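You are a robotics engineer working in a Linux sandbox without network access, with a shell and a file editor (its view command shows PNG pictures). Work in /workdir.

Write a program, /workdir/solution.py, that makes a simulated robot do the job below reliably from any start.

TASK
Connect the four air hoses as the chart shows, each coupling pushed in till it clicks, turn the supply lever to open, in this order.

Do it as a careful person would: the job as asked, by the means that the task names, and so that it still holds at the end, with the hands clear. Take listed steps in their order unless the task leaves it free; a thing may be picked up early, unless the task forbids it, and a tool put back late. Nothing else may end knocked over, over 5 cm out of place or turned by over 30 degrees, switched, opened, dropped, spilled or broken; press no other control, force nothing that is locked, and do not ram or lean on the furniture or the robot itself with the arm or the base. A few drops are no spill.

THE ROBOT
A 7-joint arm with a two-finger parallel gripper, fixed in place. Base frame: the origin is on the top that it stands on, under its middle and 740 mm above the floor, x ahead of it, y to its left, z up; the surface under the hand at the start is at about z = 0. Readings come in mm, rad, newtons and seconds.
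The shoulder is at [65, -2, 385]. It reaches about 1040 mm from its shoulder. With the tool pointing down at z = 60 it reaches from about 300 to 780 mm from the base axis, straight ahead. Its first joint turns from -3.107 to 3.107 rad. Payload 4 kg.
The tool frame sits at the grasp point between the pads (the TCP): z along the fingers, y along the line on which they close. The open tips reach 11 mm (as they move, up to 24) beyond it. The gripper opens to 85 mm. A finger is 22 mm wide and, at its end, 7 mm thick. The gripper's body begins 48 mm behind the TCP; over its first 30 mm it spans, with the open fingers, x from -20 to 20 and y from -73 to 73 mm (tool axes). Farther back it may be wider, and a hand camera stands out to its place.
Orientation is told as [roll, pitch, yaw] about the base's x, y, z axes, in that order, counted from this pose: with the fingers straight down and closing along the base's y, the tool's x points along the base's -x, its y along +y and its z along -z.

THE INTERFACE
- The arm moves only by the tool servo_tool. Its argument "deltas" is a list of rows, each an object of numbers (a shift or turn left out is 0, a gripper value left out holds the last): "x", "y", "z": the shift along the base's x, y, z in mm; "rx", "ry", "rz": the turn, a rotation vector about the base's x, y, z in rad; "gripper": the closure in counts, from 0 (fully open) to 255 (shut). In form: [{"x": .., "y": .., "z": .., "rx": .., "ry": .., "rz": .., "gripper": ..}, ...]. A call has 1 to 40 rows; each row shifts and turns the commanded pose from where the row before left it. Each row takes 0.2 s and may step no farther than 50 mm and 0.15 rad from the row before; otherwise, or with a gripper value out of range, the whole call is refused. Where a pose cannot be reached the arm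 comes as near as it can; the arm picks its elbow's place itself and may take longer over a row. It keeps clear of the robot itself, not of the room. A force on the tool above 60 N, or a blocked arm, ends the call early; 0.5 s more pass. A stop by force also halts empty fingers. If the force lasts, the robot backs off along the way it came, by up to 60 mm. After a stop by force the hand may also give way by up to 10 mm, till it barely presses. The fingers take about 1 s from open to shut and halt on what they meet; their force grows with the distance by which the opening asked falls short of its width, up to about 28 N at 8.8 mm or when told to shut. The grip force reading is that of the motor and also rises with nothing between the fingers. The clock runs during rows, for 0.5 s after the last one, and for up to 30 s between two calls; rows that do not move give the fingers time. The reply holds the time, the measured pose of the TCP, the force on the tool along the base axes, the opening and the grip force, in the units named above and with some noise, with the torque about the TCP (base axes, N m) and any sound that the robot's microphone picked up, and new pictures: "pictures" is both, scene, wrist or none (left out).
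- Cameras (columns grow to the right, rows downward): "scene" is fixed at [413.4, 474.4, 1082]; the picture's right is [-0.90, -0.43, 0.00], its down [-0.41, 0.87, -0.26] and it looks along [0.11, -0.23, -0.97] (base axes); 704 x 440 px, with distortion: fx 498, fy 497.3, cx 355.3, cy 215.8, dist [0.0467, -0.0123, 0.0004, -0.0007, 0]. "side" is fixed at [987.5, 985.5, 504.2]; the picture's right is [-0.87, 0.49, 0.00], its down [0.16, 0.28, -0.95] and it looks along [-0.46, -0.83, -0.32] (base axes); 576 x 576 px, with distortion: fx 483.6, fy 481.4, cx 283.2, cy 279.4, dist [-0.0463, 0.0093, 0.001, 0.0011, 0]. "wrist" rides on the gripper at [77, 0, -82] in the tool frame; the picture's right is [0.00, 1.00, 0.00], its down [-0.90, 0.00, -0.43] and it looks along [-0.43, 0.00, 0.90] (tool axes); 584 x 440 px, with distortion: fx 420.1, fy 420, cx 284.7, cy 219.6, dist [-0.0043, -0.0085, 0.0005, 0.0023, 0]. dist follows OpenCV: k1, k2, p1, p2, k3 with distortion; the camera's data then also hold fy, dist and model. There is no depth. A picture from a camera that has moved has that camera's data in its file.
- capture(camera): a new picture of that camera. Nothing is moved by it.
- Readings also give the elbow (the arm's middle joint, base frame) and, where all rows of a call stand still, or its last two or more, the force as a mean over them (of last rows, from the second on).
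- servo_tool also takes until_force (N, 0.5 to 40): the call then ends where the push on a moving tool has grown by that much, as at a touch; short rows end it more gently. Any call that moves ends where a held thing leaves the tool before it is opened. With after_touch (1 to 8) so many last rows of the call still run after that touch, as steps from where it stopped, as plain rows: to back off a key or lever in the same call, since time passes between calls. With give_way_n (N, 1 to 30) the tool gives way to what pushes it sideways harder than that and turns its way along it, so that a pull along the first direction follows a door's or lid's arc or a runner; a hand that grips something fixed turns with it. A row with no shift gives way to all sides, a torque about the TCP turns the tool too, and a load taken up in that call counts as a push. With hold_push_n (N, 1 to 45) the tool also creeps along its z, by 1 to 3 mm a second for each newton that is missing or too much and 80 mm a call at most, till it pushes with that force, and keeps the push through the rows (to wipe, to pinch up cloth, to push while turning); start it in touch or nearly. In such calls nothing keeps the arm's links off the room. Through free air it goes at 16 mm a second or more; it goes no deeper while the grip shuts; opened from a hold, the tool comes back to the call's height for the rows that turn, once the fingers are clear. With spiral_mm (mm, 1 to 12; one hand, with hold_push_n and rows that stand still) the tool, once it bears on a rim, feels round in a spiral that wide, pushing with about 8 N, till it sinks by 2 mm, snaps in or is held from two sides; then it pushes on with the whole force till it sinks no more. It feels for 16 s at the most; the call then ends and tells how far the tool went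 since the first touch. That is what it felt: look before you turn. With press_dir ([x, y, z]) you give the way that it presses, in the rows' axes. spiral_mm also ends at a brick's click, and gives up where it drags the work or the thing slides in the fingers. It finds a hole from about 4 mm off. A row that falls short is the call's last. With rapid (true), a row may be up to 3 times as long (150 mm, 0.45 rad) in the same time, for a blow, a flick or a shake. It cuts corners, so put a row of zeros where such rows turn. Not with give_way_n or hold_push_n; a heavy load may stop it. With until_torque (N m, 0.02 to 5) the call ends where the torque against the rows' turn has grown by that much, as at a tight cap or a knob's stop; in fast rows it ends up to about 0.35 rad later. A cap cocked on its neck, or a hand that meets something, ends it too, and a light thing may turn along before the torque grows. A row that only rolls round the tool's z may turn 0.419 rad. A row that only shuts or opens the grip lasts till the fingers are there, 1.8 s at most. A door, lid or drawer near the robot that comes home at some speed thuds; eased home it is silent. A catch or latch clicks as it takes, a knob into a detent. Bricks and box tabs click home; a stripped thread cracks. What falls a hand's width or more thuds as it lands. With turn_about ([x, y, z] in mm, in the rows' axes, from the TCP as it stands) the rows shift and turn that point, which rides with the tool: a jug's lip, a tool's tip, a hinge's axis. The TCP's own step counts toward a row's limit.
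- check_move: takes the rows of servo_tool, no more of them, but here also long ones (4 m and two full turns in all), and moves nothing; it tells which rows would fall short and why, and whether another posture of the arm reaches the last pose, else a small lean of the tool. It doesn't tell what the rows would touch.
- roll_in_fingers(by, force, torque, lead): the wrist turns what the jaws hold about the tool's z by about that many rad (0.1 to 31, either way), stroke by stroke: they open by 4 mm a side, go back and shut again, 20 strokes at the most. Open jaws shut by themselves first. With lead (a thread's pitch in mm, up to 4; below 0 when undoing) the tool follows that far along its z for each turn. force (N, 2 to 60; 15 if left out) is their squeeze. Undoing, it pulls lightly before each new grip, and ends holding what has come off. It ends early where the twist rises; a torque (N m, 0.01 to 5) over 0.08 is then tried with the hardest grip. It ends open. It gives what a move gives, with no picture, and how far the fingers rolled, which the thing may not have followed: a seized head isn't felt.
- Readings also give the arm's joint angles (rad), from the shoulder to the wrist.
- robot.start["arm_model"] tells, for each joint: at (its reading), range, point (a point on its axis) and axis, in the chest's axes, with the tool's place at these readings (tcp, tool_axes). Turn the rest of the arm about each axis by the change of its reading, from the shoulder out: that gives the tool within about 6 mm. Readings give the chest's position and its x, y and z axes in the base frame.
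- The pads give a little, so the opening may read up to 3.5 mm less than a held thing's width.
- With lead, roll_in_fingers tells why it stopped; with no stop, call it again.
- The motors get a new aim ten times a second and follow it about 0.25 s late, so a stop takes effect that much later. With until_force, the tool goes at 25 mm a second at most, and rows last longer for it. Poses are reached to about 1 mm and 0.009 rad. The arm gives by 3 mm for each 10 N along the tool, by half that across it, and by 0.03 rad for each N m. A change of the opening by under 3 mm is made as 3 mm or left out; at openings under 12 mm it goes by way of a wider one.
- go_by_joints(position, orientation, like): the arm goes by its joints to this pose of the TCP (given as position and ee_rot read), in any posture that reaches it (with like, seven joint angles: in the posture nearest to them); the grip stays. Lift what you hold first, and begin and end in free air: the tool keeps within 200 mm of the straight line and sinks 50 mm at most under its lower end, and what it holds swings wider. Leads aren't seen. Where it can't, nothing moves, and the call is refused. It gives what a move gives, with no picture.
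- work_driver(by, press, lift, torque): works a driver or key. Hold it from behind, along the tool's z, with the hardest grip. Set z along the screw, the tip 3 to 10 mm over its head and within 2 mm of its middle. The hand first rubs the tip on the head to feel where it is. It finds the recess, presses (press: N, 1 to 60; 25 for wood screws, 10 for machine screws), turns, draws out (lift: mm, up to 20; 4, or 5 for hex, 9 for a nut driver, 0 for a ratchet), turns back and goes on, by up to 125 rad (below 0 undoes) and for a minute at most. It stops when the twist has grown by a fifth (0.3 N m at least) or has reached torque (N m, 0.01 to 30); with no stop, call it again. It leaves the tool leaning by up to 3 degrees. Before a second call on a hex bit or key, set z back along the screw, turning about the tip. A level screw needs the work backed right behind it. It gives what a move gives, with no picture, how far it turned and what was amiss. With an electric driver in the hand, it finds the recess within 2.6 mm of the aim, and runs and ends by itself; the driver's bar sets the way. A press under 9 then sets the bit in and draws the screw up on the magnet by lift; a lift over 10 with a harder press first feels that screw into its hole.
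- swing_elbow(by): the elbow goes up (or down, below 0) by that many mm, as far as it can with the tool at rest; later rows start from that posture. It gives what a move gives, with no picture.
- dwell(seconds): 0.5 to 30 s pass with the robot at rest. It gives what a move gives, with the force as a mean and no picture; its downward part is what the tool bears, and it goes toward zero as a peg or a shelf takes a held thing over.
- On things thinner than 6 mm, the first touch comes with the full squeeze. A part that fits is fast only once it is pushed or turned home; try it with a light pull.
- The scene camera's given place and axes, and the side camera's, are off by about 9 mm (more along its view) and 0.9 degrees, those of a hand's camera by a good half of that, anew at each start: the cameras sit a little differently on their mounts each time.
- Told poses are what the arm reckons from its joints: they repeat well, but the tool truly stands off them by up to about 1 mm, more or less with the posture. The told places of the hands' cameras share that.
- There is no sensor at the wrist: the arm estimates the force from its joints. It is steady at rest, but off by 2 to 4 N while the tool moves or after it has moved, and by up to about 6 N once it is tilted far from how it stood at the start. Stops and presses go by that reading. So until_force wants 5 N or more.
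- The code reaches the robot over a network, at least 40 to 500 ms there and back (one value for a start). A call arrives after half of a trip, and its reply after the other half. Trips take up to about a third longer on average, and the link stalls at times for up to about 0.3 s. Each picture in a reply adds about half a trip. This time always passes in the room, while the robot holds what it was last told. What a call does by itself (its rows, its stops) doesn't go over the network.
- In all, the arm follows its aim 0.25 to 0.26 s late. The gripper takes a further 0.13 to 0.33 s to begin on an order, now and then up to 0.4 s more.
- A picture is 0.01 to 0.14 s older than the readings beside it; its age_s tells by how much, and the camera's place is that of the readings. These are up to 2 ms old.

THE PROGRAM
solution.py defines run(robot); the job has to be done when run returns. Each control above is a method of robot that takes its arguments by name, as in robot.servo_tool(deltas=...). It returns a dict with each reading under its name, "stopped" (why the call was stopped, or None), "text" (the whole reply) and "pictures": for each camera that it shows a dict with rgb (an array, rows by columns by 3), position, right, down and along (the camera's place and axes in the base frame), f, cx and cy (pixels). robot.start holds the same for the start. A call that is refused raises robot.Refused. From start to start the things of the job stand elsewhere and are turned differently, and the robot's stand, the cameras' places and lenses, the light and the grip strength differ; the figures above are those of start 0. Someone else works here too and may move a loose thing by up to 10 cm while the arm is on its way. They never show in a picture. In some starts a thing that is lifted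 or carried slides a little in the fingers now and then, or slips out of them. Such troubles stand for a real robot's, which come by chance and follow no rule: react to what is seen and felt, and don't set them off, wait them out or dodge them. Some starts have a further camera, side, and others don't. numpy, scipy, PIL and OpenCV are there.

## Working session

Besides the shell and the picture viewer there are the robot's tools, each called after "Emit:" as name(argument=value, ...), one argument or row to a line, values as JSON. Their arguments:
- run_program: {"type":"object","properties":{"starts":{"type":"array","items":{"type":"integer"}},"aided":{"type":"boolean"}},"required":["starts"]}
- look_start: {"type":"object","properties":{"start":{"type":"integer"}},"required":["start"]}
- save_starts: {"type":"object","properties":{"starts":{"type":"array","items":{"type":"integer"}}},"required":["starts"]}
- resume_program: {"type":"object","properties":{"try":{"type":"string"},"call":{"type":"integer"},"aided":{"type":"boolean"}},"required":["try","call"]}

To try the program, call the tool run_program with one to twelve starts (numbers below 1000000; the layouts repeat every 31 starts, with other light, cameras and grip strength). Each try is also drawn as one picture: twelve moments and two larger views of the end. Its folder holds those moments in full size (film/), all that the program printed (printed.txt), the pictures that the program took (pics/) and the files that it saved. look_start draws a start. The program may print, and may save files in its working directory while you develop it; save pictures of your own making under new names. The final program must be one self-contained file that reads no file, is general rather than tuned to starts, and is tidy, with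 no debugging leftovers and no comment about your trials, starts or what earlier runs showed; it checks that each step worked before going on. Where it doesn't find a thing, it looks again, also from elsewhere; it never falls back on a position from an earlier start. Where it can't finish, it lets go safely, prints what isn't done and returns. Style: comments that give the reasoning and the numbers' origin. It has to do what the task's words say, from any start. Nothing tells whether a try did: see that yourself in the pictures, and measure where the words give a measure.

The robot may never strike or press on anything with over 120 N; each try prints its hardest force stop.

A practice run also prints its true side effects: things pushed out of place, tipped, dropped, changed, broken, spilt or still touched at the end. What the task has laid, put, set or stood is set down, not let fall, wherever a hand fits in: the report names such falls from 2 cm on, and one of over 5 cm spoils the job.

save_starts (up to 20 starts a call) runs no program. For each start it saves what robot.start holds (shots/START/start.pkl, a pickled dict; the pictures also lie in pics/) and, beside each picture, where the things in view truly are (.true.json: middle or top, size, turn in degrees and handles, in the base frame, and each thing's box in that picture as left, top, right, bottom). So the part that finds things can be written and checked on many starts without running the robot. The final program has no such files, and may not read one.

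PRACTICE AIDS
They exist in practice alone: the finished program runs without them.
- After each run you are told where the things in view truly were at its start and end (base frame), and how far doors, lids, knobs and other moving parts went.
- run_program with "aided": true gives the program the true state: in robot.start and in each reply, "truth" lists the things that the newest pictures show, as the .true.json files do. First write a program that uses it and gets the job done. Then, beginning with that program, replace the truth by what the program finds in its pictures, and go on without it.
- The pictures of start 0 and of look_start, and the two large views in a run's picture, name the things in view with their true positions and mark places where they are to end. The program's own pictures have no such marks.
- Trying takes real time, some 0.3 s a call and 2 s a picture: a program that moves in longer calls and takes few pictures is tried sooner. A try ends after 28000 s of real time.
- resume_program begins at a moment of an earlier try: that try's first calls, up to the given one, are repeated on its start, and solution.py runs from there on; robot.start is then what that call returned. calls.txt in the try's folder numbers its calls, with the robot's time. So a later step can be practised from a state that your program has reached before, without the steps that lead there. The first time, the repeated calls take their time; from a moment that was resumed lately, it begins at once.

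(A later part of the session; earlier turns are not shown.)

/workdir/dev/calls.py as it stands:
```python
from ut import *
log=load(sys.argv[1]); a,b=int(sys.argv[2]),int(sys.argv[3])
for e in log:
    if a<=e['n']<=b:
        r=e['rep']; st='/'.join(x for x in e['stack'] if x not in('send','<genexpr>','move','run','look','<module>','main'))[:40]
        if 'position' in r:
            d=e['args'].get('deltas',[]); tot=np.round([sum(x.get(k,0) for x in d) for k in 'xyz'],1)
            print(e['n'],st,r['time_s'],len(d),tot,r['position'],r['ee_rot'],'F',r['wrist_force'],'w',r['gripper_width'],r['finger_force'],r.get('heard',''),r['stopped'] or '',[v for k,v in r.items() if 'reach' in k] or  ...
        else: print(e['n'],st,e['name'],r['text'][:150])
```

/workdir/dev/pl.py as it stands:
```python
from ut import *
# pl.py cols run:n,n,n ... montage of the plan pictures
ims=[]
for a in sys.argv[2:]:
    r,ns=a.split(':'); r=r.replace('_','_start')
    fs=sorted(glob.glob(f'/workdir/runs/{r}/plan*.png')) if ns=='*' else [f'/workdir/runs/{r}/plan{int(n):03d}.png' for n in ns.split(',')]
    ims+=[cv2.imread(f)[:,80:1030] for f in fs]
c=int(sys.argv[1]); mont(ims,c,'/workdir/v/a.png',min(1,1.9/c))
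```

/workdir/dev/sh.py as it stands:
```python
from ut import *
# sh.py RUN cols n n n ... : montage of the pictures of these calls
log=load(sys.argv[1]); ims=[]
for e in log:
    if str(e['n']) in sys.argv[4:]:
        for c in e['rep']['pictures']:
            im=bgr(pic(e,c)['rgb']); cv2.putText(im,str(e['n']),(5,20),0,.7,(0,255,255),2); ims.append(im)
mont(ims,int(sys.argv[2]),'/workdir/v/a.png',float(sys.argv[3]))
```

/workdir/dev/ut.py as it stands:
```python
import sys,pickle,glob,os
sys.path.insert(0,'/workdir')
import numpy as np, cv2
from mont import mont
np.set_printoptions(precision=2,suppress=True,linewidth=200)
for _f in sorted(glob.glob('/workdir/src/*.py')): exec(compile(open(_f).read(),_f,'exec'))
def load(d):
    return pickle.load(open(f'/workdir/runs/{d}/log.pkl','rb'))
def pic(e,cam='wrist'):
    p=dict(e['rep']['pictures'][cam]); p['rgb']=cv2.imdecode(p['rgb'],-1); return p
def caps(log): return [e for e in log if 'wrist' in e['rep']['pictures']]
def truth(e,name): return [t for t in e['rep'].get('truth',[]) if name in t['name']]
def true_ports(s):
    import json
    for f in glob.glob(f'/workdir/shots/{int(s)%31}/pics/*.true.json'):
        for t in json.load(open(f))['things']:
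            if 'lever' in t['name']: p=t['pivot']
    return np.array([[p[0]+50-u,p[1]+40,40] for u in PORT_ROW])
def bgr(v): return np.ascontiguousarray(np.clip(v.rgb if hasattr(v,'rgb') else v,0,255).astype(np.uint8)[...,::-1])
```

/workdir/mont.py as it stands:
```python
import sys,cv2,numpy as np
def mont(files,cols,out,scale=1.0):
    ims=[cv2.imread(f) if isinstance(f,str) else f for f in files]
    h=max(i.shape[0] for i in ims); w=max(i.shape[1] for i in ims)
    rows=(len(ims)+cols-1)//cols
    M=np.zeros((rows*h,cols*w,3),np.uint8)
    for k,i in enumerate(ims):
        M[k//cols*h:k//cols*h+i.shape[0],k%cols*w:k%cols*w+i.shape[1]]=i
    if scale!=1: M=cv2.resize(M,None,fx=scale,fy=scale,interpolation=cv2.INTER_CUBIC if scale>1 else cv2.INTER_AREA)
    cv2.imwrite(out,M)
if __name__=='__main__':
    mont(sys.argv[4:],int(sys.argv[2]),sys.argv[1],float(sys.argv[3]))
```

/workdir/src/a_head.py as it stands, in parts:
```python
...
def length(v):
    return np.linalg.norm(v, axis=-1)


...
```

View /workdir/v/a.png

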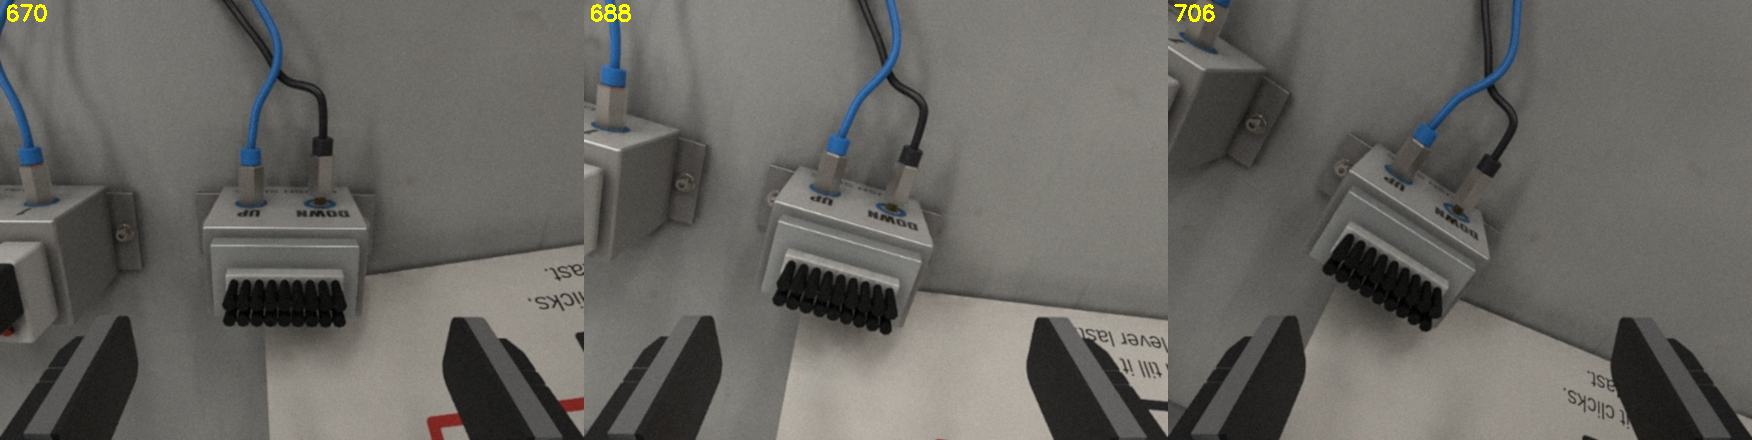

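```bash
cd /workdir/dev && cat > t14.py <<'E'
from ut import *
log=load('020_start27')
for e in caps(log):
    if 'check_plugs' in e['stack']:
        print(e['n'],[(t['centre'],t['yaw'],t['tilt'],t['foot_top_z']) for t in truth(e,'black hose coupling') if t['centre'][0]>700])
for e in log:
    if 1284<e['n']<1345 and 'position' in e['rep']: r=e['rep']; print(e['n'],r['position'],r['ee_rot'],r['wrist_force'],r['wrist_torque'],r['gripper_width'],r.get('heard',''))
E
python t14.py
```

```text
670 [([720.0, 176.0, 41.0], -4.0, 86, [30.0, 53.0])]
688 [([720.0, 176.0, 41.0], -4.0, 87, [30.0, 52.0])]
706 [([719.0, 176.0, 41.0], -1.0, 88, [30.0, 52.0])]
737 []
739 []
741 []
841 [([788.0, 249.0, 9.0], 39.0, 73, [-7.0, 25.0])]
843 [([788.0, 249.0, 9.0], 39.0, 73, [-7.0, 25.0])]
845 [([788.0, 249.0, 9.0], 39.0, 73, [-7.0, 25.0])]
937 [([720.0, 176.0, 42.0], -5.0, 84, [30.0, 54.0])]
955 [([720.0, 176.0, 41.0], -4.0, 86, [30.0, 53.0])]
973 [([719.0, 176.0, 41.0], 2.0, 88, [30.0, 51.0])]
1066 [([719.0, 176.0, 41.0], 0.0, 88, [30.0, 51.0])]
1084 [([719.0, 175.0, 40.0], 1.0, 89, [30.0, 51.0])]
1102 [([719.0, 174.0, 40.0], 2.0, 90, [30.0, 50.0])]
1197 [([719.0, 176.0, 41.0], 0.0, 88, [30.0, 51.0])]
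1215 [([719.0, 174.0, 40.0], 3.0, 90, [30.0, 50.0])]
1233 [([719.0, 175.0, 40.0], 3.0, 90, [30.0, 50.0])]
1347 [([720.0, 169.0, 40.0], 1.0, 90, [30.0, 50.0])]
1349 [([720.0, 169.0, 40.0], 1.0, 90, [30.0, 50.0])]
1351 [([720.0, 169.0, 40.0], 1.0, 90, [30.0, 50.0])]
1285 [351.7, 449.7, 160.3] [0.002, 0.279, -0.934] [0.6, -0.8, -1.2] [-0.14, 0.05, -0.01] 85.1 
1287 [320.5, 492.2, 156.2] [0.003, 0.0, -0.927] [0.0, -1.2, -1.0] [-0.07, -0.08, -0.14] 21.3 
1288 [320.3, 492.0, 42.2] [0.003, 0.0, -0.927] [0.7, 0.3, -1.1] [-0.2, 0.12, -0.14] 21.3 
1289 [319.7, 493.6, 40.9] [0.003, 0.0, -0.925] [1.1, -0.7, -0.5] [0.02, 0.13, -0.07] 21.3 
1290 [320.2, 494.0, 24.4] [0.003, 0.0, -0.925] [-0.1, -1.6, 1.9] [0.03, -0.15, 0.0] 20.7 
1291 [320.3, 493.9, 24.7] [-0.003, -0.004, -0.927] [1.3, -0.9, 0.9] [-0.23, 0.09, 0.01] 11.5 
1292 [437.8, 476.2, 73.3] [0.0, -0.003, -1.635] [0.4, 0.9, 0.0] [-0.36, -0.08, -0.03] 11.5 
1293 [571.7, 457.0, 73.9] [-0.003, -0.002, -2.552] [0.2, -1.4, 0.2] [0.07, -0.12, 0.02] 11.5 
1294 [660.8, 364.9, 73.4] [-0.007, -0.002, 2.725] [0.6, -0.7, -0.7] [-0.12, -0.02, -0.13] 11.5 
1295 [716.7, 243.1, 73.6] [0.0, -0.002, 1.674] [0.6, -0.3, -0.6] [-0.28, 0.11, -0.1] 11.5 
1296 [721.7, 231.7, 73.8] [0.0, -0.002, 1.573] [0.3, -0.6, 0.0] [-0.24, 0.09, -0.23] 11.5 
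1297 [722.3, 218.9, 58.6] [-0.001, -0.001, 1.574] [0.5, -0.9, -1.4] [-0.06, 0.21, -0.09] 11.5 
1298 [721.1, 217.4, 57.8] [0.0, -0.001, 1.566] [-0.3, -0.6, -0.2] [-0.19, 0.07, -0.01] 11.5 
1299 [720.4, 205.6, 58.2] [0.002, -0.009, 1.566] [-0.8, 4.7, -0.2] [-0.15, 0.2, -0.12] 11.5 
1300 [720.0, 204.5, 58.5] [-0.002, 0.002, 1.573] [-0.2, 7.0, -0.8] [0.05, 0.16, -0.2] 11.2 
1301 [720.2, 201.8, 59.0] [0.002, -0.004, 1.576] [-0.9, 8.9, 0.0] [-0.01, 0.16, -0.17] 11.2 
1302 [720.1, 201.6, 59.2] [-0.004, -0.009, 1.576] [1.0, 13.2, -1.5] [0.0, 0.11, -0.03] 11.2 
1303 [720.0, 201.4, 59.6] [-0.002, -0.005, 1.569] [0.3, 16.1, -1.1] [0.09, 0.09, -0.06] 11.5 
1304 [719.8, 199.5, 60.2] [-0.002, -0.005, 1.574] [0.4, 18.3, -0.9] [0.22, 0.11, 0.01] 11.5 
1305 [719.9, 199.3, 60.3] [0.002, -0.005, 1.574] [0.3, 21.6, -1.2] [0.36, 0.05, -0.04] 11.5 
1306 [719.6, 199.1, 60.6] [-0.004, -0.002, 1.572] [2.6, 24.5, -2.3] [0.46, 0.01, -0.01] 11.5 
1307 [719.6, 199.0, 60.9] [-0.003, -0.007, 1.576] [2.6, 27.6, -2.6] [0.58, 0.05, -0.01] 11.5 
1308 [719.8, 198.8, 61.1] [0.005, -0.01, 1.573] [2.1, 29.8, -1.9] [0.52, 0.08, 0.04] 11.5 
1309 [719.9, 199.0, 60.1] [-0.002, -0.017, 1.567] [0.1, 1.5, -2.1] [-0.07, -0.25, -0.06] 11.5 
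1310 [719.7, 199.3, 59.6] [-0.002, -0.005, 1.573] [1.4, 3.0, -3.9] [0.1, -0.16, 0.01] 11.5 
1311 [719.8, 199.3, 59.7] [-0.003, -0.005, 1.573] [1.3, -0.5, -0.3] [-0.07, 0.12, 0.01] 20.7 
1312 [720.8, 202.2, 59.1] [0.002, 0.003, 1.572] [0.5, -1.3, 0.2] [0.07, -0.08, -0.04] 20.7 
1313 [721.4, 203.5, 58.8] [0.002, 0.003, 1.572] [-0.1, -0.8, -0.4] [-0.04, -0.15, -0.12] 20.7 
1314 [721.0, 203.6, 58.6] [-0.002, -0.005, 1.571] [-2.3, -0.4, 0.1] [-0.02, -0.27, -0.11] 11.2 
1315 [720.5, 203.4, 59.1] [0.002, -0.005, 1.572] [-1.0, 3.7, -0.7] [0.12, -0.17, -0.1] 11.2 
1316 [720.7, 203.0, 59.6] [-0.004, -0.007, 1.569] [-1.1, 7.1, -0.6] [0.18, -0.19, -0.11] 11.2 
1317 [720.7, 202.8, 59.9] [0.002, -0.005, 1.574] [-1.6, 10.9, -0.7] [0.15, -0.12, -0.15] 11.2 
1318 [720.3, 202.6, 60.4] [0.002, -0.002, 1.578] [-0.6, 15.8, 0.2] [0.14, -0.06, -0.1] 11.2 
1319 [720.0, 201.7, 60.8] [-0.004, -0.01, 1.575] [1.1, 18.6, -1.1] [0.1, 0.02, -0.12] 11.2 
1320 [720.1, 198.9, 61.1] [-0.003, 0.002, 1.569] [0.2, 20.4, -1.8] [0.12, -0.24, -0.06] 11.2 
1321 [720.0, 198.7, 61.2] [-0.004, -0.003, 1.573] [0.7, 23.3, -2.4] [0.24, -0.26, -0.06] 11.2 
1322 [719.9, 198.5, 61.4] [0.003, -0.005, 1.576] [0.1, 27.1, -2.3] [0.37, -0.27, -0.05] 11.2 
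1323 [720.0, 198.5, 61.5] [0.002, -0.007, 1.576] [0.4, 30.4, -2.2] [0.39, -0.24, -0.04] 11.2 
1324 [720.2, 198.3, 61.7] [-0.002, -0.014, 1.564] [3.1, 30.5, -4.3] [0.45, -0.25, 0.07] 11.2 
1325 [720.5, 198.3, 61.2] [-0.002, -0.016, 1.562] [-0.3, 0.2, -1.4] [-0.1, -0.13, -0.13] 11.2 
1326 [720.1, 198.6, 60.8] [0.006, -0.005, 1.574] [-0.4, 3.2, -2.0] [-0.11, -0.18, -0.25] 11.2 
1327 [720.1, 198.6, 60.8] [0.006, -0.005, 1.574] [-0.5, -0.7, 0.2] [-0.1, -0.14, -0.14] 20.7 
1328 [721.0, 202.2, 59.4] [-0.004, -0.002, 1.572] [0.5, -1.5, 0.0] [0.03, 0.03, -0.09] 20.7 
1329 [721.3, 203.3, 57.6] [0.0, 0.007, 1.575] [0.5, -0.3, 1.6] [-0.08, 0.06, -0.04] 20.7 
1330 [721.1, 203.5, 57.8] [0.009, 0.002, 1.572] [0.1, 0.4, 0.5] [-0.2, 0.08, -0.07] 11.2 
1331 [720.8, 203.3, 58.3] [-0.011, -0.005, 1.571] [-0.1, 4.0, 0.9] [0.02, -0.13, -0.07] 11.2 
1332 [720.9, 203.2, 59.0] [0.002, -0.005, 1.571] [0.1, 7.7, 1.5] [0.08, -0.2, -0.02] 11.2 
1333 [720.6, 202.7, 59.2] [0.0, -0.01, 1.575] [0.8, 10.3, 1.5] [0.14, -0.18, -0.01] 11.2 
1334 [720.0, 201.9, 59.6] [0.002, -0.005, 1.576] [0.4, 12.9, 0.7] [0.33, -0.05, 0.02] 11.2 
1335 [719.9, 201.4, 60.4] [0.0, -0.005, 1.571] [-0.2, 17.3, 0.2] [0.18, -0.07, 0.01] 11.2 
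1336 [720.2, 198.6, 60.6] [0.002, 0.002, 1.569] [0.3, 18.6, 0.0] [0.21, -0.01, -0.01] 11.2 
1337 [720.2, 197.8, 61.0] [-0.002, -0.003, 1.576] [0.1, 22.3, 0.1] [0.21, -0.07, -0.07] 11.2 
1338 [720.0, 197.5, 61.2] [-0.004, -0.011, 1.579] [2.3, 26.7, -0.7] [0.32, -0.01, -0.03] 11.2 
1339 [719.9, 193.6, 59.2] [-0.003, 0.003, 1.567] [4.5, 26.1, -3.9] [0.36, -0.01, -0.01] 11.2 snap
1340 [720.3, 193.6, 58.9] [0.005, 0.002, 1.567] [-3.2, 1.4, 1.9] [-0.12, -0.06, -0.18] 11.2 
1341 [721.1, 192.2, 57.8] [0.005, 0.002, 1.567] [-0.8, -0.5, 0.9] [-0.09, -0.19, 0.0] 20.7 
1342 [721.1, 195.3, 87.8] [0.004, 0.002, 1.567] [0.5, -0.2, -0.2] [-0.15, 0.0, -0.1] 20.7 
1343 [720.6, 195.1, 153.6] [0.004, 0.002, 1.567] [0.5, -0.9, -0.5] [-0.01, 0.03, -0.08] 20.7 
1344 [713.8, 182.5, 165.4] [0.0, 0.039, 2.662] [1.3, -1.1, 0.8] [-0.03, 0.03, -0.15] 84.8 
```

```bash
cd /workdir/dev && python calls.py 020_start27 43 56 | cut -c1-200; grep -v push ../runs/020_start27/notes.txt | head -50 | cut -c1-200; python pl.py 3 020_27:37,60,81,126,276,354
```

```text
43 settle/take/carry_out/connect_hoses 59.5 1 [ 0.2  0.4 -0.4] [424.9, 329.0, 40.8] [0.005, 0.002, 3.1] F [-1.0, -1.1, -0.7] w 20.7 0.1    
44 take/carry_out/connect_hoses 61.0 2 [  0.    0.  -16.5] [424.5, 328.9, 24.6] [0.005, 0.002, 3.1] F [-0.4, -1.2, 0.6] w 20.7 0.0    
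45 grip/take/carry_out/connect_hoses 62.4 1 [0 0 0] [424.4, 328.8, 24.5] [0.005, 0.002, 3.109] F [-0.1, -1.1, 0.9] w 4.5 36.3    
46 carry_out/connect_hoses 65.2 11 [-33.2  27.1 236. ] [391.5, 355.6, 261.0] [0.002, 0.004, -3.129] F [0.8, -0.9, -1.7] w 4.5 36.9    
47 carry_out/connect_hoses 68.5 13 [-166.1  135.5    0. ] [225.2, 492.2, 260.5] [0.004, 0.005, -2.883] F [-0.6, -0.1, -1.7] w 4.5 36.7    
48 carry_out/connect_hoses 71.2 10 [   0.     0.  -186.5] [225.1, 492.0, 74.1] [0.004, 0.004, -2.883] F [-0.4, -1.4, -0.9] w 4.5 36.8    
49 lay_down/carry_out/connect_hoses 73.7 2 [  0.   0. -48.] [225.5, 492.1, 26.6] [0.004, 0.004, -2.883] F [0.4, -0.2, 0.5] w 4.5 36.7    
50 grip/let_go/lay_down/carry_out/connect_h 74.9 1 [0 0 0] [225.5, 492.1, 26.5] [0.004, 0.004, -2.883] F [0.5, -0.2, 0.3] w 21.6 0.0    
51 rise/let_go/lay_down/carry_out 76.1 3 [  0.   0. 129.] [225.2, 492.3, 155.7] [0.002, 0.005, -2.883] F [-1.0, 0.6, -1.6] w 21.3 0.0    
52 look_at/survey/next_move/connect_hoses 78.3 8 [  92.9 -117.2  206.3] [318.3, 373.8, 361.0] [-0.002, 0.163, -1.833] F [-0.3, -0.3, -1.1] w 85.1 0.1 thud   
53 look_at/survey/next_move/connect_hoses 79.6 3 [ 23.2 -29.3  51.6] [341.4, 345.0, 413.5] [0.0, 0.197, -1.573] F [-1.1, -0.4, -2.0] w 85.1 0.1    
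54 straighten/look_at/survey/next_move/conn 81.2 0 [0 0 0] [340.4, 344.3, 412.7] [-0.002, 0.196, -1.574] F [-0.5, -1.3, -2.5] w 85.1 0.0    
55 straighten/look_at/survey/next_move/conn 82.0 1 [0. 0. 0.] [340.5, 344.3, 412.5] [-0.002, 0.196, -1.574] F [-0.5, -1.4, -2.5] w 85.1 0.0    
56 look_at/survey/next_move/connect_hoses capture taken
25 34.5 ports [721.2 160.4  40.  520.2 160.4  40.1 280.5 160.5  40. ] [2 2 4 4 4 4 2 2]
37 49.6 PLAN [('blu', None, 602), ('red', None, 1202), ('yel', None, 602), ('bla', None, 1506)] -> ('blue', None)
40 55.2 confirm [0. 0. 0.] 0.0 0.0 105.49
45 62.4 grip 4.5 [ 0.2 -0.  -0.5  0.  -0.  -0. ] [-0.1 -1.1  0.9]
60 87.4 PLAN [('blu', None, 602), ('red', None, 2172), ('yel', None, 672), ('bla', None, 1580)] -> ('blue', None)
63 93.6 confirm [-0.2 -0.4  0. ] 0.0 0.0 291.62
68 100.7 grip 4.5 [-0.5  0.1 -0.7 -0.   0.   0. ] [-1.  -0.4  0.3]
81 123.2 PLAN [('blu', None, 945), ('red', None, 2110), ('yel', None, 602), ('bla', None, 1510)] -> ('yellow', None)
84 130.1 confirm [ 0.1 -0.5  0. ] 0.0 0.0 10.43
89 137.3 grip 4.5 [ 0.  -0.5 -0.5 -0.   0.   0. ] [-0.8 -0.4  0. ]
103 162.2 PLAN [('blu', None, 1083), ('red', None, 2267), ('yel', None, 1202), ('bla', None, 629)] -> ('black', None)
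106 167.8 confirm [-0.  -1.5  0. ] 0.0 0.0 9.02
111 175.1 grip 4.5 [-0.1 -0.1 -0.4  0.  -0.   0. ] [-0.2 -0.6  0.6]
126 202.0 PLAN [('blu', None, 778), ('red', 6, 1255), ('yel', 7, 1210), ('bla', None, 1247)] -> ('blue', None)
129 208.6 confirm [3.1 8.5 0. ] 0.0 0.0 125.31
134 214.9 take failed [1.2 1.2 2.  0.  0.  0. ] [-0.2 -1.6  4.2] None
142 225.2 PLAN [('blu', None, 1087), ('red', 6, 1257), ('yel', 7, 1210), ('bla', None, 1247)] -> ('blue', None)
145 230.8 confirm [2.6 7.  0. ] -3.0 0.0 122.36
151 240.1 grip 0.0 [-0.3  0.  -1.   0.   0.   0. ] [-0.8 -0.6 -0.1]
151 240.1 take failed [-0.3  0.  -1.   0.   0.   0. ] [-0.8 -0.6 -0.1] None
160 252.9 PLAN [('blu', None, 1417), ('red', 6, 1258), ('yel', 7, 1210), ('bla', None, 1243)] -> ('yellow', 7)
163 257.9 confirm [-1.1 -0.1  0. ] 0.2 0.0 226.38
168 265.6 grip 11.5 [ 0.7 -0.2 -0.5 -0.   0.  -0. ] [-0.2 -1.3  1.4]
181 284.9 jam
202 312.8 PLAN [('blu', None, 515), ('red', 6, 1258), ('yel', 5, 919), ('bla', None, 660)] -> ('blue', None)
206 319.1 confirm [1.6 3.7 0. ] -3.0 0.0 113.7
211 327.1 grip 0.0 [ 0.  -0.  -0.7  0.  -0.   0. ] [-0.5 -0.7  0.9]
211 327.1 take failed [ 0.  -0.  -0.7  0.  -0.   0. ] [-0.5 -0.7  0.9] None
219 338.2 PLAN [('blu', None, 687), ('red', 6, 1259), ('yel', 5, 919), ('bla', None, 662)] -> ('black', None)
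222 343.3 confirm [-0.9  2.3  0. ] 0.0 0.0 101.82
227 350.7 grip 3.6 [ 0.4 -0.1  0.  -0.   0.  -0. ] [ 0.  -1.4 -0.2]
242 376.9 PLAN [('blu', None, 764), ('red', 6, 1271), ('yel', 5, 19), ('bla', None, 2163)] -> ('yellow', 5)
244 380.5 confirm [0.6 1.6 0. ] -1.78 0.0 216.74
249 387.9 grip 11.5 [-0.3  0.4 -0.1  0.   0.   0. ] [ 0.5 -0.8  1.3]
276 427.8 PLAN [('blu', None, 748), ('red', 6, 1270), ('bla', None, 2102)] -> ('blue', None)
279 433.5 confirm [1.4 3.2 0. ] -3.0 0.0 129.18
283 439.9 take failed [ 0.7 -0.5  2.8  0.   0.   0. ] [-2.2 -1.   4.3] None
291 450.6 PLAN [('blu', None, 768), ('red', 6, 1271), ('bla', None, 2102)] -> ('blue', None)
294 456.5 confirm [1.3 2.7 0. ] 3.0 0.0 161.93
299 463.5 take failed [ 3.   3.9 11.4  0.   0.   0. ] [-0.4 -0.2  1.3] stopped in row 2: the force on the tool changed by as much as was asked; the commanded pose now lies on the row's line, as far al
307 473.9 PLAN [('blu', None, 1072), ('red', 6, 1271), ('bla', None, 2101)] -> ('blue', None)
310 479.5 confirm [1.4 3.8 0. ] 3.0 0.0 160.18
314 485.4 take failed [ 1.2  0.6  3.8 -0.  -0.   0. ] [-1.2 -1.9  6.6] None
322 495.4 PLAN [('blu', None, 1374), ('red', 6, 1272), ('bla', None, 2101)] -> ('red', 6)
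325 500.7 confirm [-0.6  0.2  0. ] -0.95 0.0 129.91
330 507.9 grip 11.5 [ 0.5  0.3 -0.4 -0.  -0.  -0. ] [ 0.9 -1.5  1. ]
354 540.4 PLAN [('blu', None, 689), ('red', None, 922), ('bla', None, 1202)] -> ('blue', None)
357 546.5 confirm [1.2 2.8 0. ] -3.0 0.0 126.2
363 555.2 grip 0.0 [-0.6  0.2 -0.2 -0.   0.  -0. ] [ 0.9 -1.4 -0.1]
363 555.2 take failed [-0.6  0.2 -0.2 -0.   0.  -0. ] [ 0.9 -1.4 -0.1] None
```

View /workdir/v/a.png

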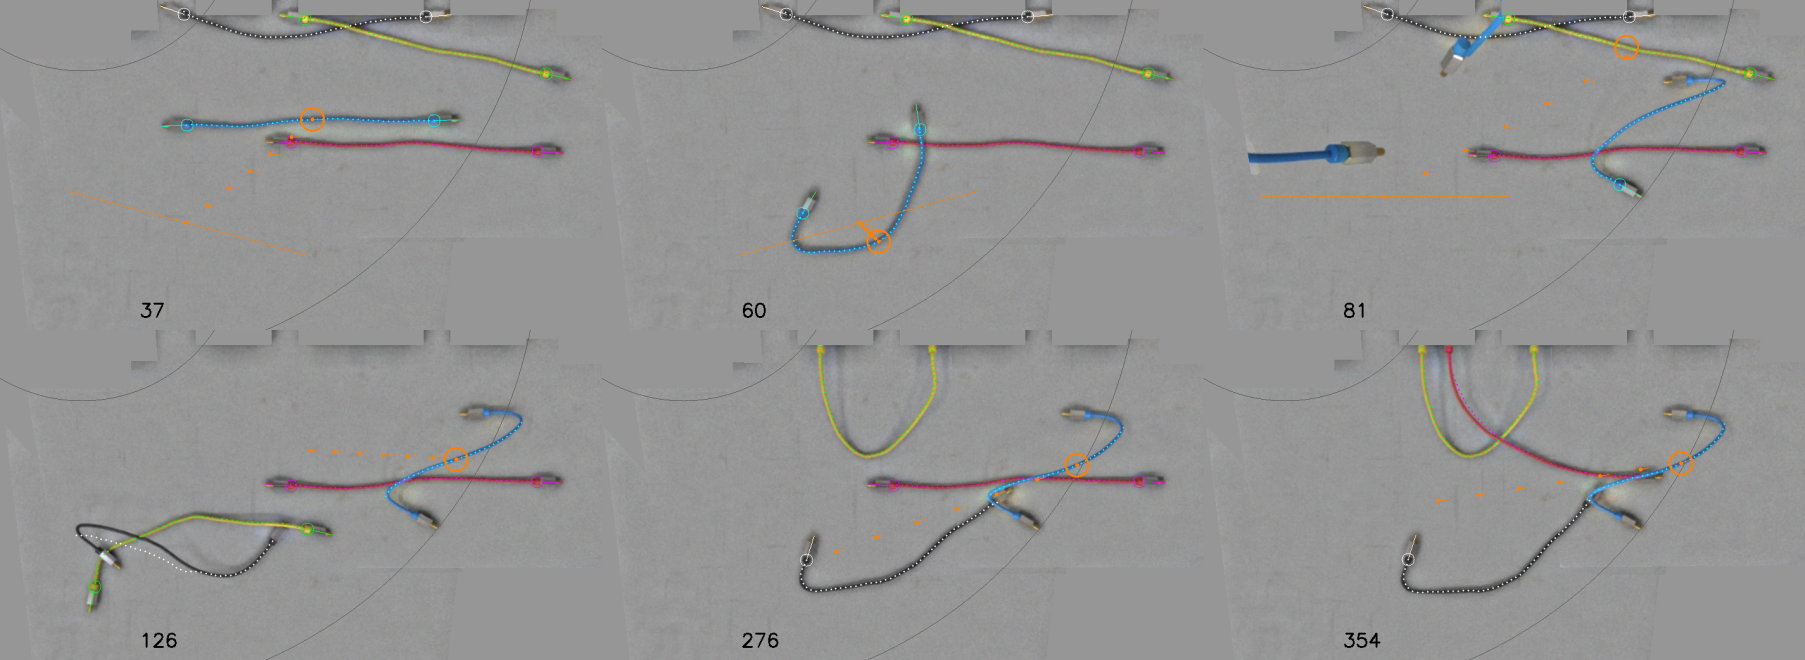

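```bash
cd /workdir/dev && cat > t15.py <<'E'
from ut import *
import re
for d in sorted(sum((glob.glob(f'/workdir/runs/{a}_start*') for a in sys.argv[1:]),[])):
    log=load(os.path.basename(d)); plans=[(int(l.split()[0]),re.search(r"-> \('(\w+)', (\w+)\)",l)) for l in open(d+'/notes.txt') if 'PLAN' in l]
    out=[]
    for (n,m),(n2,_) in zip(plans,plans[1:]):
        if not m or m[2]!='None': continue
        es=[e for e in log if n<e['n']<=n2]
        zs=[e['rep']['position'] for e in es if 'position' in e['rep'] and 'carry_out' in e['stack'][:3]]
        if not zs or max(z[2] for z in zs)<200: continue
        best=[]
        for e in caps(es):
            if 'survey' in e['stack']:
                c=truth(e,m[1]+' hose coupling'); h=truth(e,m[1]+' air')
                if len(c)==2: best=(c,h)
        if best:
            c,h=best; mid=(np.array(c[0]['centre'])+c[1]['centre'])/2
            out.append(f"{n}{m[1][:3]} d={length(np.array(c[0]['centre'])-c[1]['centre']):.0f} z={h[0]['centre'][2] if h else -1:.0f} off={length((mid-zs[-1])[:2]):.0f}")
    print(d[-12:],' | '.join(out))
print(h)
E
python t15.py 019 020 021
```

```text
Traceback (most recent call last):
  File "/workdir/dev/t15.py", line 4, in <module>
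    log=load(os.path.basename(d)); plans=[(int(l.split()[0]),re.search(r"-> \('(\w+)', (\w+)\)",l)) for l in open(d+'/notes.txt') if 'PLAN' in l]
  File "/workdir/dev/ut.py", line 8, in load
    return pickle.load(open(f'/workdir/runs/{d}/log.pkl','rb'))
                       ~~~~^^^^^^^^^^^^^^^^^^^^^^^^^^^^^^^^^^^
FileNotFoundError: [Errno 2] No such file or directory: '/workdir/runs/019_start0/log.pkl'
```

```bash
cd /workdir && cat dev/e11.py; ls runs/018_start0 runs/018_start0/pics | head -40; cat dev/e10.py
```

```text
runs/018_start0:
calls.txt
film
film.png
pics
printed.txt
solution.py

runs/018_start0/pics:
000_scene.json
000_scene.png
000_side.json
000_side.png
000_wrist.json
000_wrist.png
010_side.json
010_side.png
013_side.json
013_side.png
015_side.json
015_side.png
017_side.json
017_side.png
021_side.json
021_side.png
026_side.json
026_side.png
033_side.json
033_side.png
037_side.json
037_side.png
042_side.json
042_side.png
049_side.json
049_side.png
053_side.json
053_side.png
058_side.json
058_side.png
def run(robot):
    global SPAN
    SPAN=(100.,900.)
    np.set_printoptions(precision=2,suppress=True,linewidth=200)
    a=Arm(robot)
    a.straighten(np.array([450,250,250,0,0,0.]))
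    def ck(tag,p):
        t=robot.check_move(deltas=a.rows(track([a.aim,a.unwound(np.array(p,float))],6)))['text']; print(tag,'ok' if 'fall short' not in t else t[20:150].replace('\n',' '))
    for r in (240,250,260,715,725,735):
        for az in (10,50): ck((r,az),[60+r*np.cos(az*DEG),r*np.sin(az*DEG),25,0,0,0])
    for x,y in ((180,95),(230,-5),(820,145)):
        for h in (90,-90):
            for l in ((15,20,25,30) if x<500 else (-10,-15)): ck((x,h,l),[x,y,58,h*DEG,l*DEG*np.sign(h),0])
    print(tool_axes([0,0,0,90*DEG,.3,0])[:,2])
    for r in (300,500,700):
      for q in (-172,-165,165,172): ck((r,q),[60+r*np.cos(.3),r*np.sin(.3),25,.3+q*DEG,0,0])cat: dev/e11.py: No such file or directory
```

```bash
cd /workdir/dev && python t15.py 020 021; cat ../runs/018_start0/printed.txt | cut -c1-250; tail -25 ../runs/018_start0/solution.py; python - <<'E'
from ut import *
ims=[cv2.imread(f)[150:450,60:560] for f in sorted(glob.glob('/workdir/runs/018_start0/pics/*_side.png'))[1:]]
mont(ims,4,'/workdir/v/a.png',0.9)
E
```

```text
/020_start14 38yel d=364 z=4 off=89 | 61red d=349 z=3 off=55 | 82blu d=410 z=6 off=52 | 103blu d=377 z=10 off=58 | 124bla d=337 z=4 off=52
/020_start15 38blu d=166 z=4 off=27 | 62yel d=375 z=7 off=25 | 84bla d=322 z=4 off=49
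/020_start16 38blu d=342 z=4 off=73 | 64bla d=102 z=307 off=602 | 209yel d=113 z=305 off=470 | 338bla d=188 z=42 off=32 | 419yel d=310 z=8 off=57
/020_start17 39bla d=330 z=4 off=34 | 61yel d=250 z=4 off=40
/020_start19 38blu d=390 z=3 off=69 | 60yel d=396 z=4 off=53
/020_start21 38blu d=256 z=32 off=75 | 63bla d=366 z=5 off=79 | 90yel d=251 z=31 off=68
/020_start27 37blu d=217 z=7 off=153 | 60blu d=184 z=43 off=332 | 81yel d=364 z=4 off=75 | 103bla d=270 z=32 off=35 | 219bla d=315 z=4 off=47
s/020_start9 41yel d=355 z=4 off=81 | 63bla d=369 z=4 off=52 | 90blu d=184 z=11 off=306
/021_start14 38yel d=361 z=3 off=106 | 61red d=398 z=6 off=9 | 85red d=263 z=44 off=66 | 108blu d=279 z=4 off=44 | 129bla d=361 z=4 off=55
/021_start17 40bla d=277 z=4 off=49 | 79yel d=362 z=5 off=47
/021_start27 34blu d=376 z=4 off=89 | 57yel d=320 z=3 off=98 | 81bla d=242 z=6 off=86
[{'name': 'black air hose', 'centre': [206.0, 481.0, 6.0], 'corners': [[310.0, 507.0, 3.0], [272.0, 574.0, 6.0], [44.0, 494.0, 6.0], [75.0, 475.0, 5.0]], 'top_z': 8.0}]
100 [[511.0, 328.0, 49.0], [712.0, 328.0, 9.0], [311.0, 329.0, 9.0]] 4.4
140 [[511.0, 329.0, 73.0], [692.0, 332.0, 11.0], [330.0, 333.0, 12.0]] 4.4
180 [[510.0, 327.0, 103.0], [663.0, 329.0, 17.0], [359.0, 331.0, 18.0]] 4.4
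220 [[511.0, 329.0, 130.0], [603.0, 327.0, 22.0], [420.0, 345.0, 23.0]] 3.9
down [[412.0, 430.0, 59.0], [569.0, 329.0, 10.0], [322.0, 579.0, 9.0]] 3.9
laid [[411.0, 430.0, 4.0], [587.0, 317.0, 7.0], [299.0, 596.0, 7.0]] 20.7
220 [[408.0, 420.0, 135.0], [483.0, 374.0, 50.0], [326.0, 505.0, 20.0]] 4.4
down [[466.0, 368.0, 68.0], [590.0, 346.0, 20.0], [305.0, 451.0, 9.0]] 4.4
laid [[465.0, 366.0, 5.0], [655.0, 305.0, 8.0], [291.0, 462.0, 7.0]] 21.6
220 [[452.0, 346.0, 135.0], [526.0, 304.0, 18.0], [368.0, 355.0, 47.0]] 4.4
down [[419.0, 404.0, 61.0], [494.0, 275.0, 8.0], [268.0, 504.0, 14.0]] 4.4
laid [[435.0, 416.0, 5.0], [504.0, 254.0, 8.0], [256.0, 510.0, 7.0]] 21.6


def run(robot):
    job = Job(robot)
    try:
        job.find_station()
        job.study_chart()
        job.connect_hoses()
        job.open_lever()
        print("All four hoses are connected as the chart shows, and the supply is open.")
    except (GiveUp, robot.Refused) as reason:
        print(f"Stopped: {reason}. Not done: {', '.join(job.left_undone())}.")
        job.arm.aim = job.arm.pose
    job.withdraw()
def NOTE(*a): pass
def run(robot):
    arm=Arm(robot); arm.straighten(np.array([450,300,300,0,0,0.]))
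    def tr(tag):
        r=robot.capture(camera='side'); print(tag,[t['centre'] for t in r['truth'] if 'red' in t['name']],arm.width)
    p=np.array([511,327,GRASP_Z,0,0,0.])
    for off,goal,zs in ((0,[400,420,0,-0.5,0,0],(100,140,180,220)),(40,[500,350,0,0,0,0],(220,)),(-70,[400,420,0,-0.3,0,0],(220,))):
        p=shifted(p,off*level(p[3])); goal=np.array(goal,float)
        arm.move(at_height(p,TRAVEL_Z),opening=30,rest=3); arm.settle(at_height(p,GRASP_Z)); arm.grip(0)
        for z in zs: arm.move(at_height(p,z),pace=0.6,rest=2); tr(z)
        arm.move(at_height(goal,z),pace=0.6,rest=3); arm.move(at_height(goal,120),pace=0.4); tr('down'); arm.move(at_height(goal,GRASP_Z+1),pace=0.4); arm.grip(OPENING); arm.rise(); tr('laid'); p=goal
```

View /workdir/v/a.png

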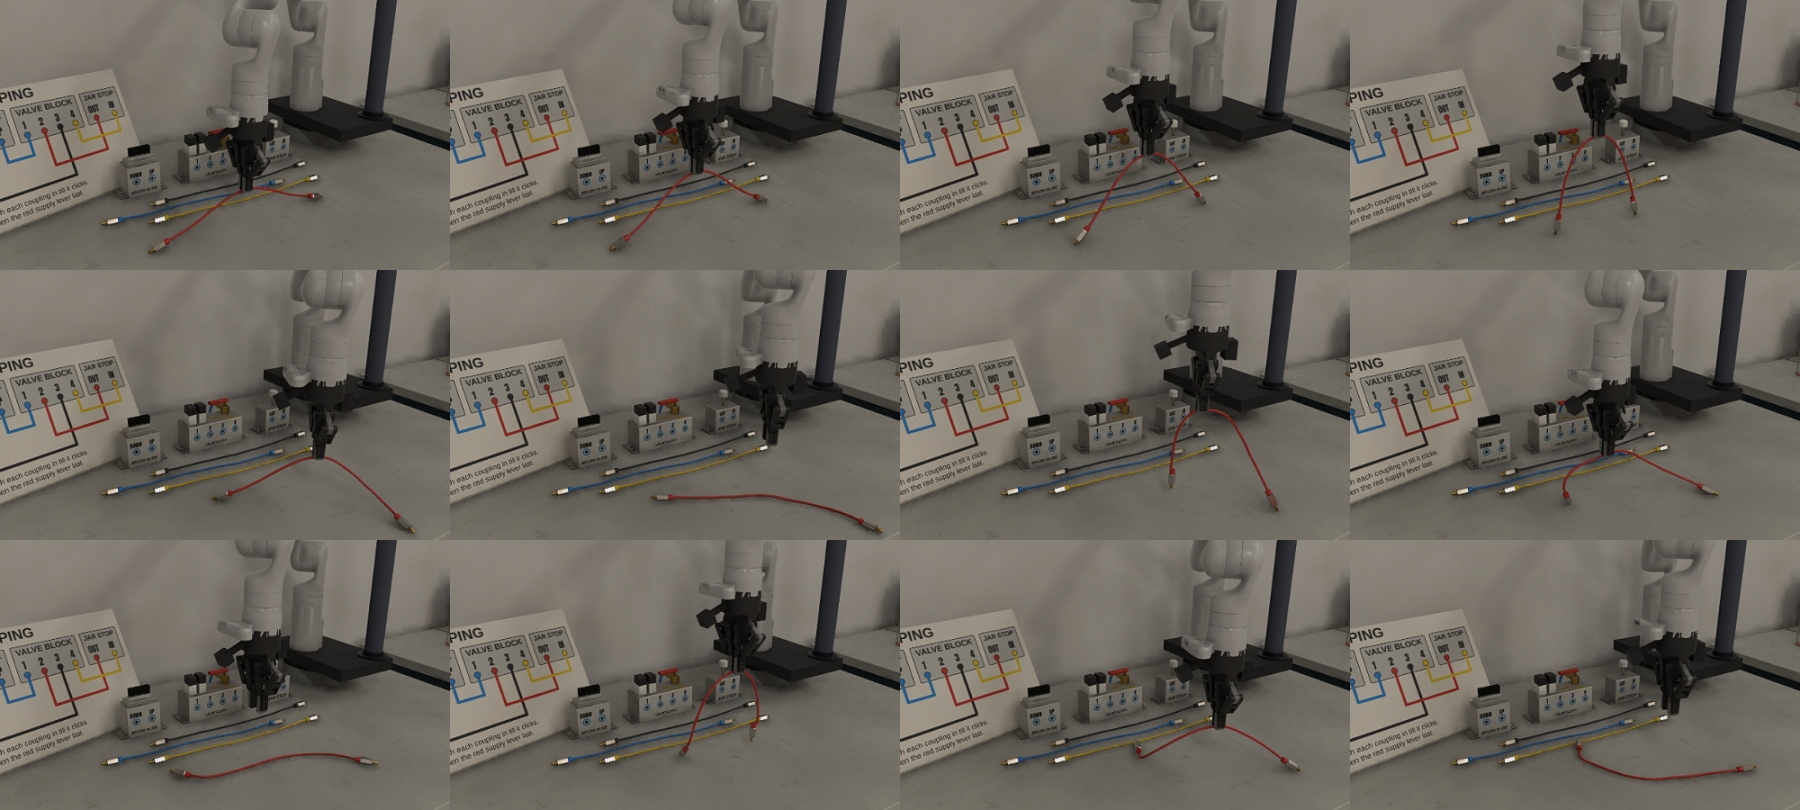

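```bash
cd /workdir/dev && python calls.py 020_start16 74 100 | cut -c1-190;  python sh.py 020_start16 4 0.8 $(seq 84 102) $(seq 226 240)
```

```text
74 carry_out/connect_hoses 145.2 11 [-203.1  207.8    0. ] [272.8, 374.3, 276.6] [0.0, 0.002, 3.091] F [0.0, 1.1, -0.3] w 4.1 29.9    
75 carry_out/connect_hoses 147.7 8 [-92.3  94.4   0. ] [180.8, 468.7, 276.5] [0.002, 0.0, 3.138] F [-0.8, 0.7, -1.4] w 3.6 29.7    
76 carry_out/connect_hoses 150.9 11 [   0.     0.  -202.5] [180.8, 469.1, 73.9] [0.002, 0.0, 3.138] F [-1.3, 1.0, 1.2] w 3.6 29.9    
77 lay_down/carry_out/connect_hoses 153.8 2 [  0.   0. -48.] [180.8, 468.5, 26.7] [0.002, 0.0, 3.138] F [-1.5, 0.1, 1.5] w 3.6 30.0    
78 grip/let_go/lay_down/carry_out/connect_h 155.4 1 [0 0 0] [180.8, 468.4, 26.6] [0.002, 0.0, 3.138] F [-1.3, 0.4, 0.3] w 20.7 0.2    
79 rise/let_go/lay_down/carry_out 157.1 3 [  0.   0. 129.] [180.6, 468.9, 155.5] [0.0, 0.0, 3.138] F [-0.2, 0.8, -0.5] w 20.7 0.1    
80 look_at/survey/next_move/connect_hoses 159.8 8 [  40.  -150.3  171.9] [220.3, 318.2, 327.2] [0.002, 0.127, -2.094] F [-0.3, 0.5, -1.2] w 84.8 0.1    
81 look_at/survey/next_move/connect_hoses 162.0 5 [ 20.  -75.2  86. ] [240.4, 243.0, 413.3] [0.002, 0.193, -1.579] F [-0.5, 1.5, -0.8] w 84.8 0.1    
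82 look_at/survey/next_move/connect_hoses capture taken
83 look_at/survey/next_move/connect_hoses 166.0 8 [320.  -0.   0.] [560.7, 243.3, 413.3] [0.004, 0.194, -1.571] F [-0.1, 0.3, -1.8] w 84.8 0.0    
84 look_at/survey/next_move/connect_hoses capture taken
85 look_at/look_down/survey/next_move 170.0 8 [-320.   145.9  -11.5] [241.5, 388.8, 402.2] [0.005, 0.267, -1.576] F [-0.3, 1.5, -1.2] w 84.8 0.1    
86 look_at/look_down/survey/next_move 172.2 2 [-40.   18.2  -1.4] [200.1, 407.5, 400.0] [0.0, 0.283, -1.576] F [-0.8, 1.0, -1.1] w 84.8 0.1    
87 look_at/look_down/survey/next_move/conne capture taken
88 look_at/look_down/survey/next_move 176.6 6 [-220.    0.  -50.] [-19.7, 406.9, 350.6] [0.0, 0.283, -1.576] F [-0.1, 1.0, -1.7] w 84.8 0.1    
89 look_at/look_down/survey/next_move/conne capture taken
90 look_at/look_down/survey/next_move 180.5 8 [ 117.2 -139.8    0. ] [97.2, 266.5, 350.1] [0.007, 0.285, -0.525] F [-0.8, 0.2, -0.9] w 84.8 0.2    
91 look_at/look_down/survey/next_move 182.5 5 [ 54.2 -78.8   0. ] [151.4, 188.6, 350.9] [0.0, 0.28, -0.007] F [-1.5, 1.2, -1.5] w 84.8 0.1    
92 look_at/look_down/survey/next_move/conne capture taken
93 look_at/look_down/survey/next_move 185.9 8 [232.4 132.4   0. ] [383.7, 320.9, 350.6] [0.003, 0.277, -1.047] F [0.3, 1.7, -0.5] w 84.8 0.1    
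94 look_at/look_down/survey/next_move 187.9 5 [116.2  66.2   0. ] [499.6, 387.6, 351.1] [0.0, 0.277, -1.573] F [-0.6, 0.9, -0.4] w 84.8 0.0    
95 look_at/look_down/survey/next_move/conne capture taken
96 tuck_elbow/look_at/look_down/survey/next 190.3 0 [0 0 0] [499.6, 387.2, 350.9] [0.0, 0.277, -1.573] F [-0.9, 0.8, -1.3] w 84.8 0.0   ['row 1'] 
97 look_at/look_down/survey/next_move 193.1 8 [ 220. -230.    0.] [720.1, 156.5, 350.9] [0.0, 0.277, -1.571] F [0.1, 1.4, -1.0] w 84.8 0.0    
98 look_at/look_down/survey/next_move/conne capture taken
99 look_at/look_down/confirm/take 198.9 8 [-181.7  -50.9 -138.2] [537.6, 105.5, 213.4] [-0.002, 0.285, -2.677] F [-1.2, -1.0, -0.1] w 84.8 0.0    
100 tuck_elbow/look_at/look_down/confirm/tak 200.4 0 [0 0 0] [537.9, 105.1, 212.4] [0.0, 0.281, -2.674] F [0.2, -0.3, -1.1] w 84.8 0.1   ['row 1'] 
```

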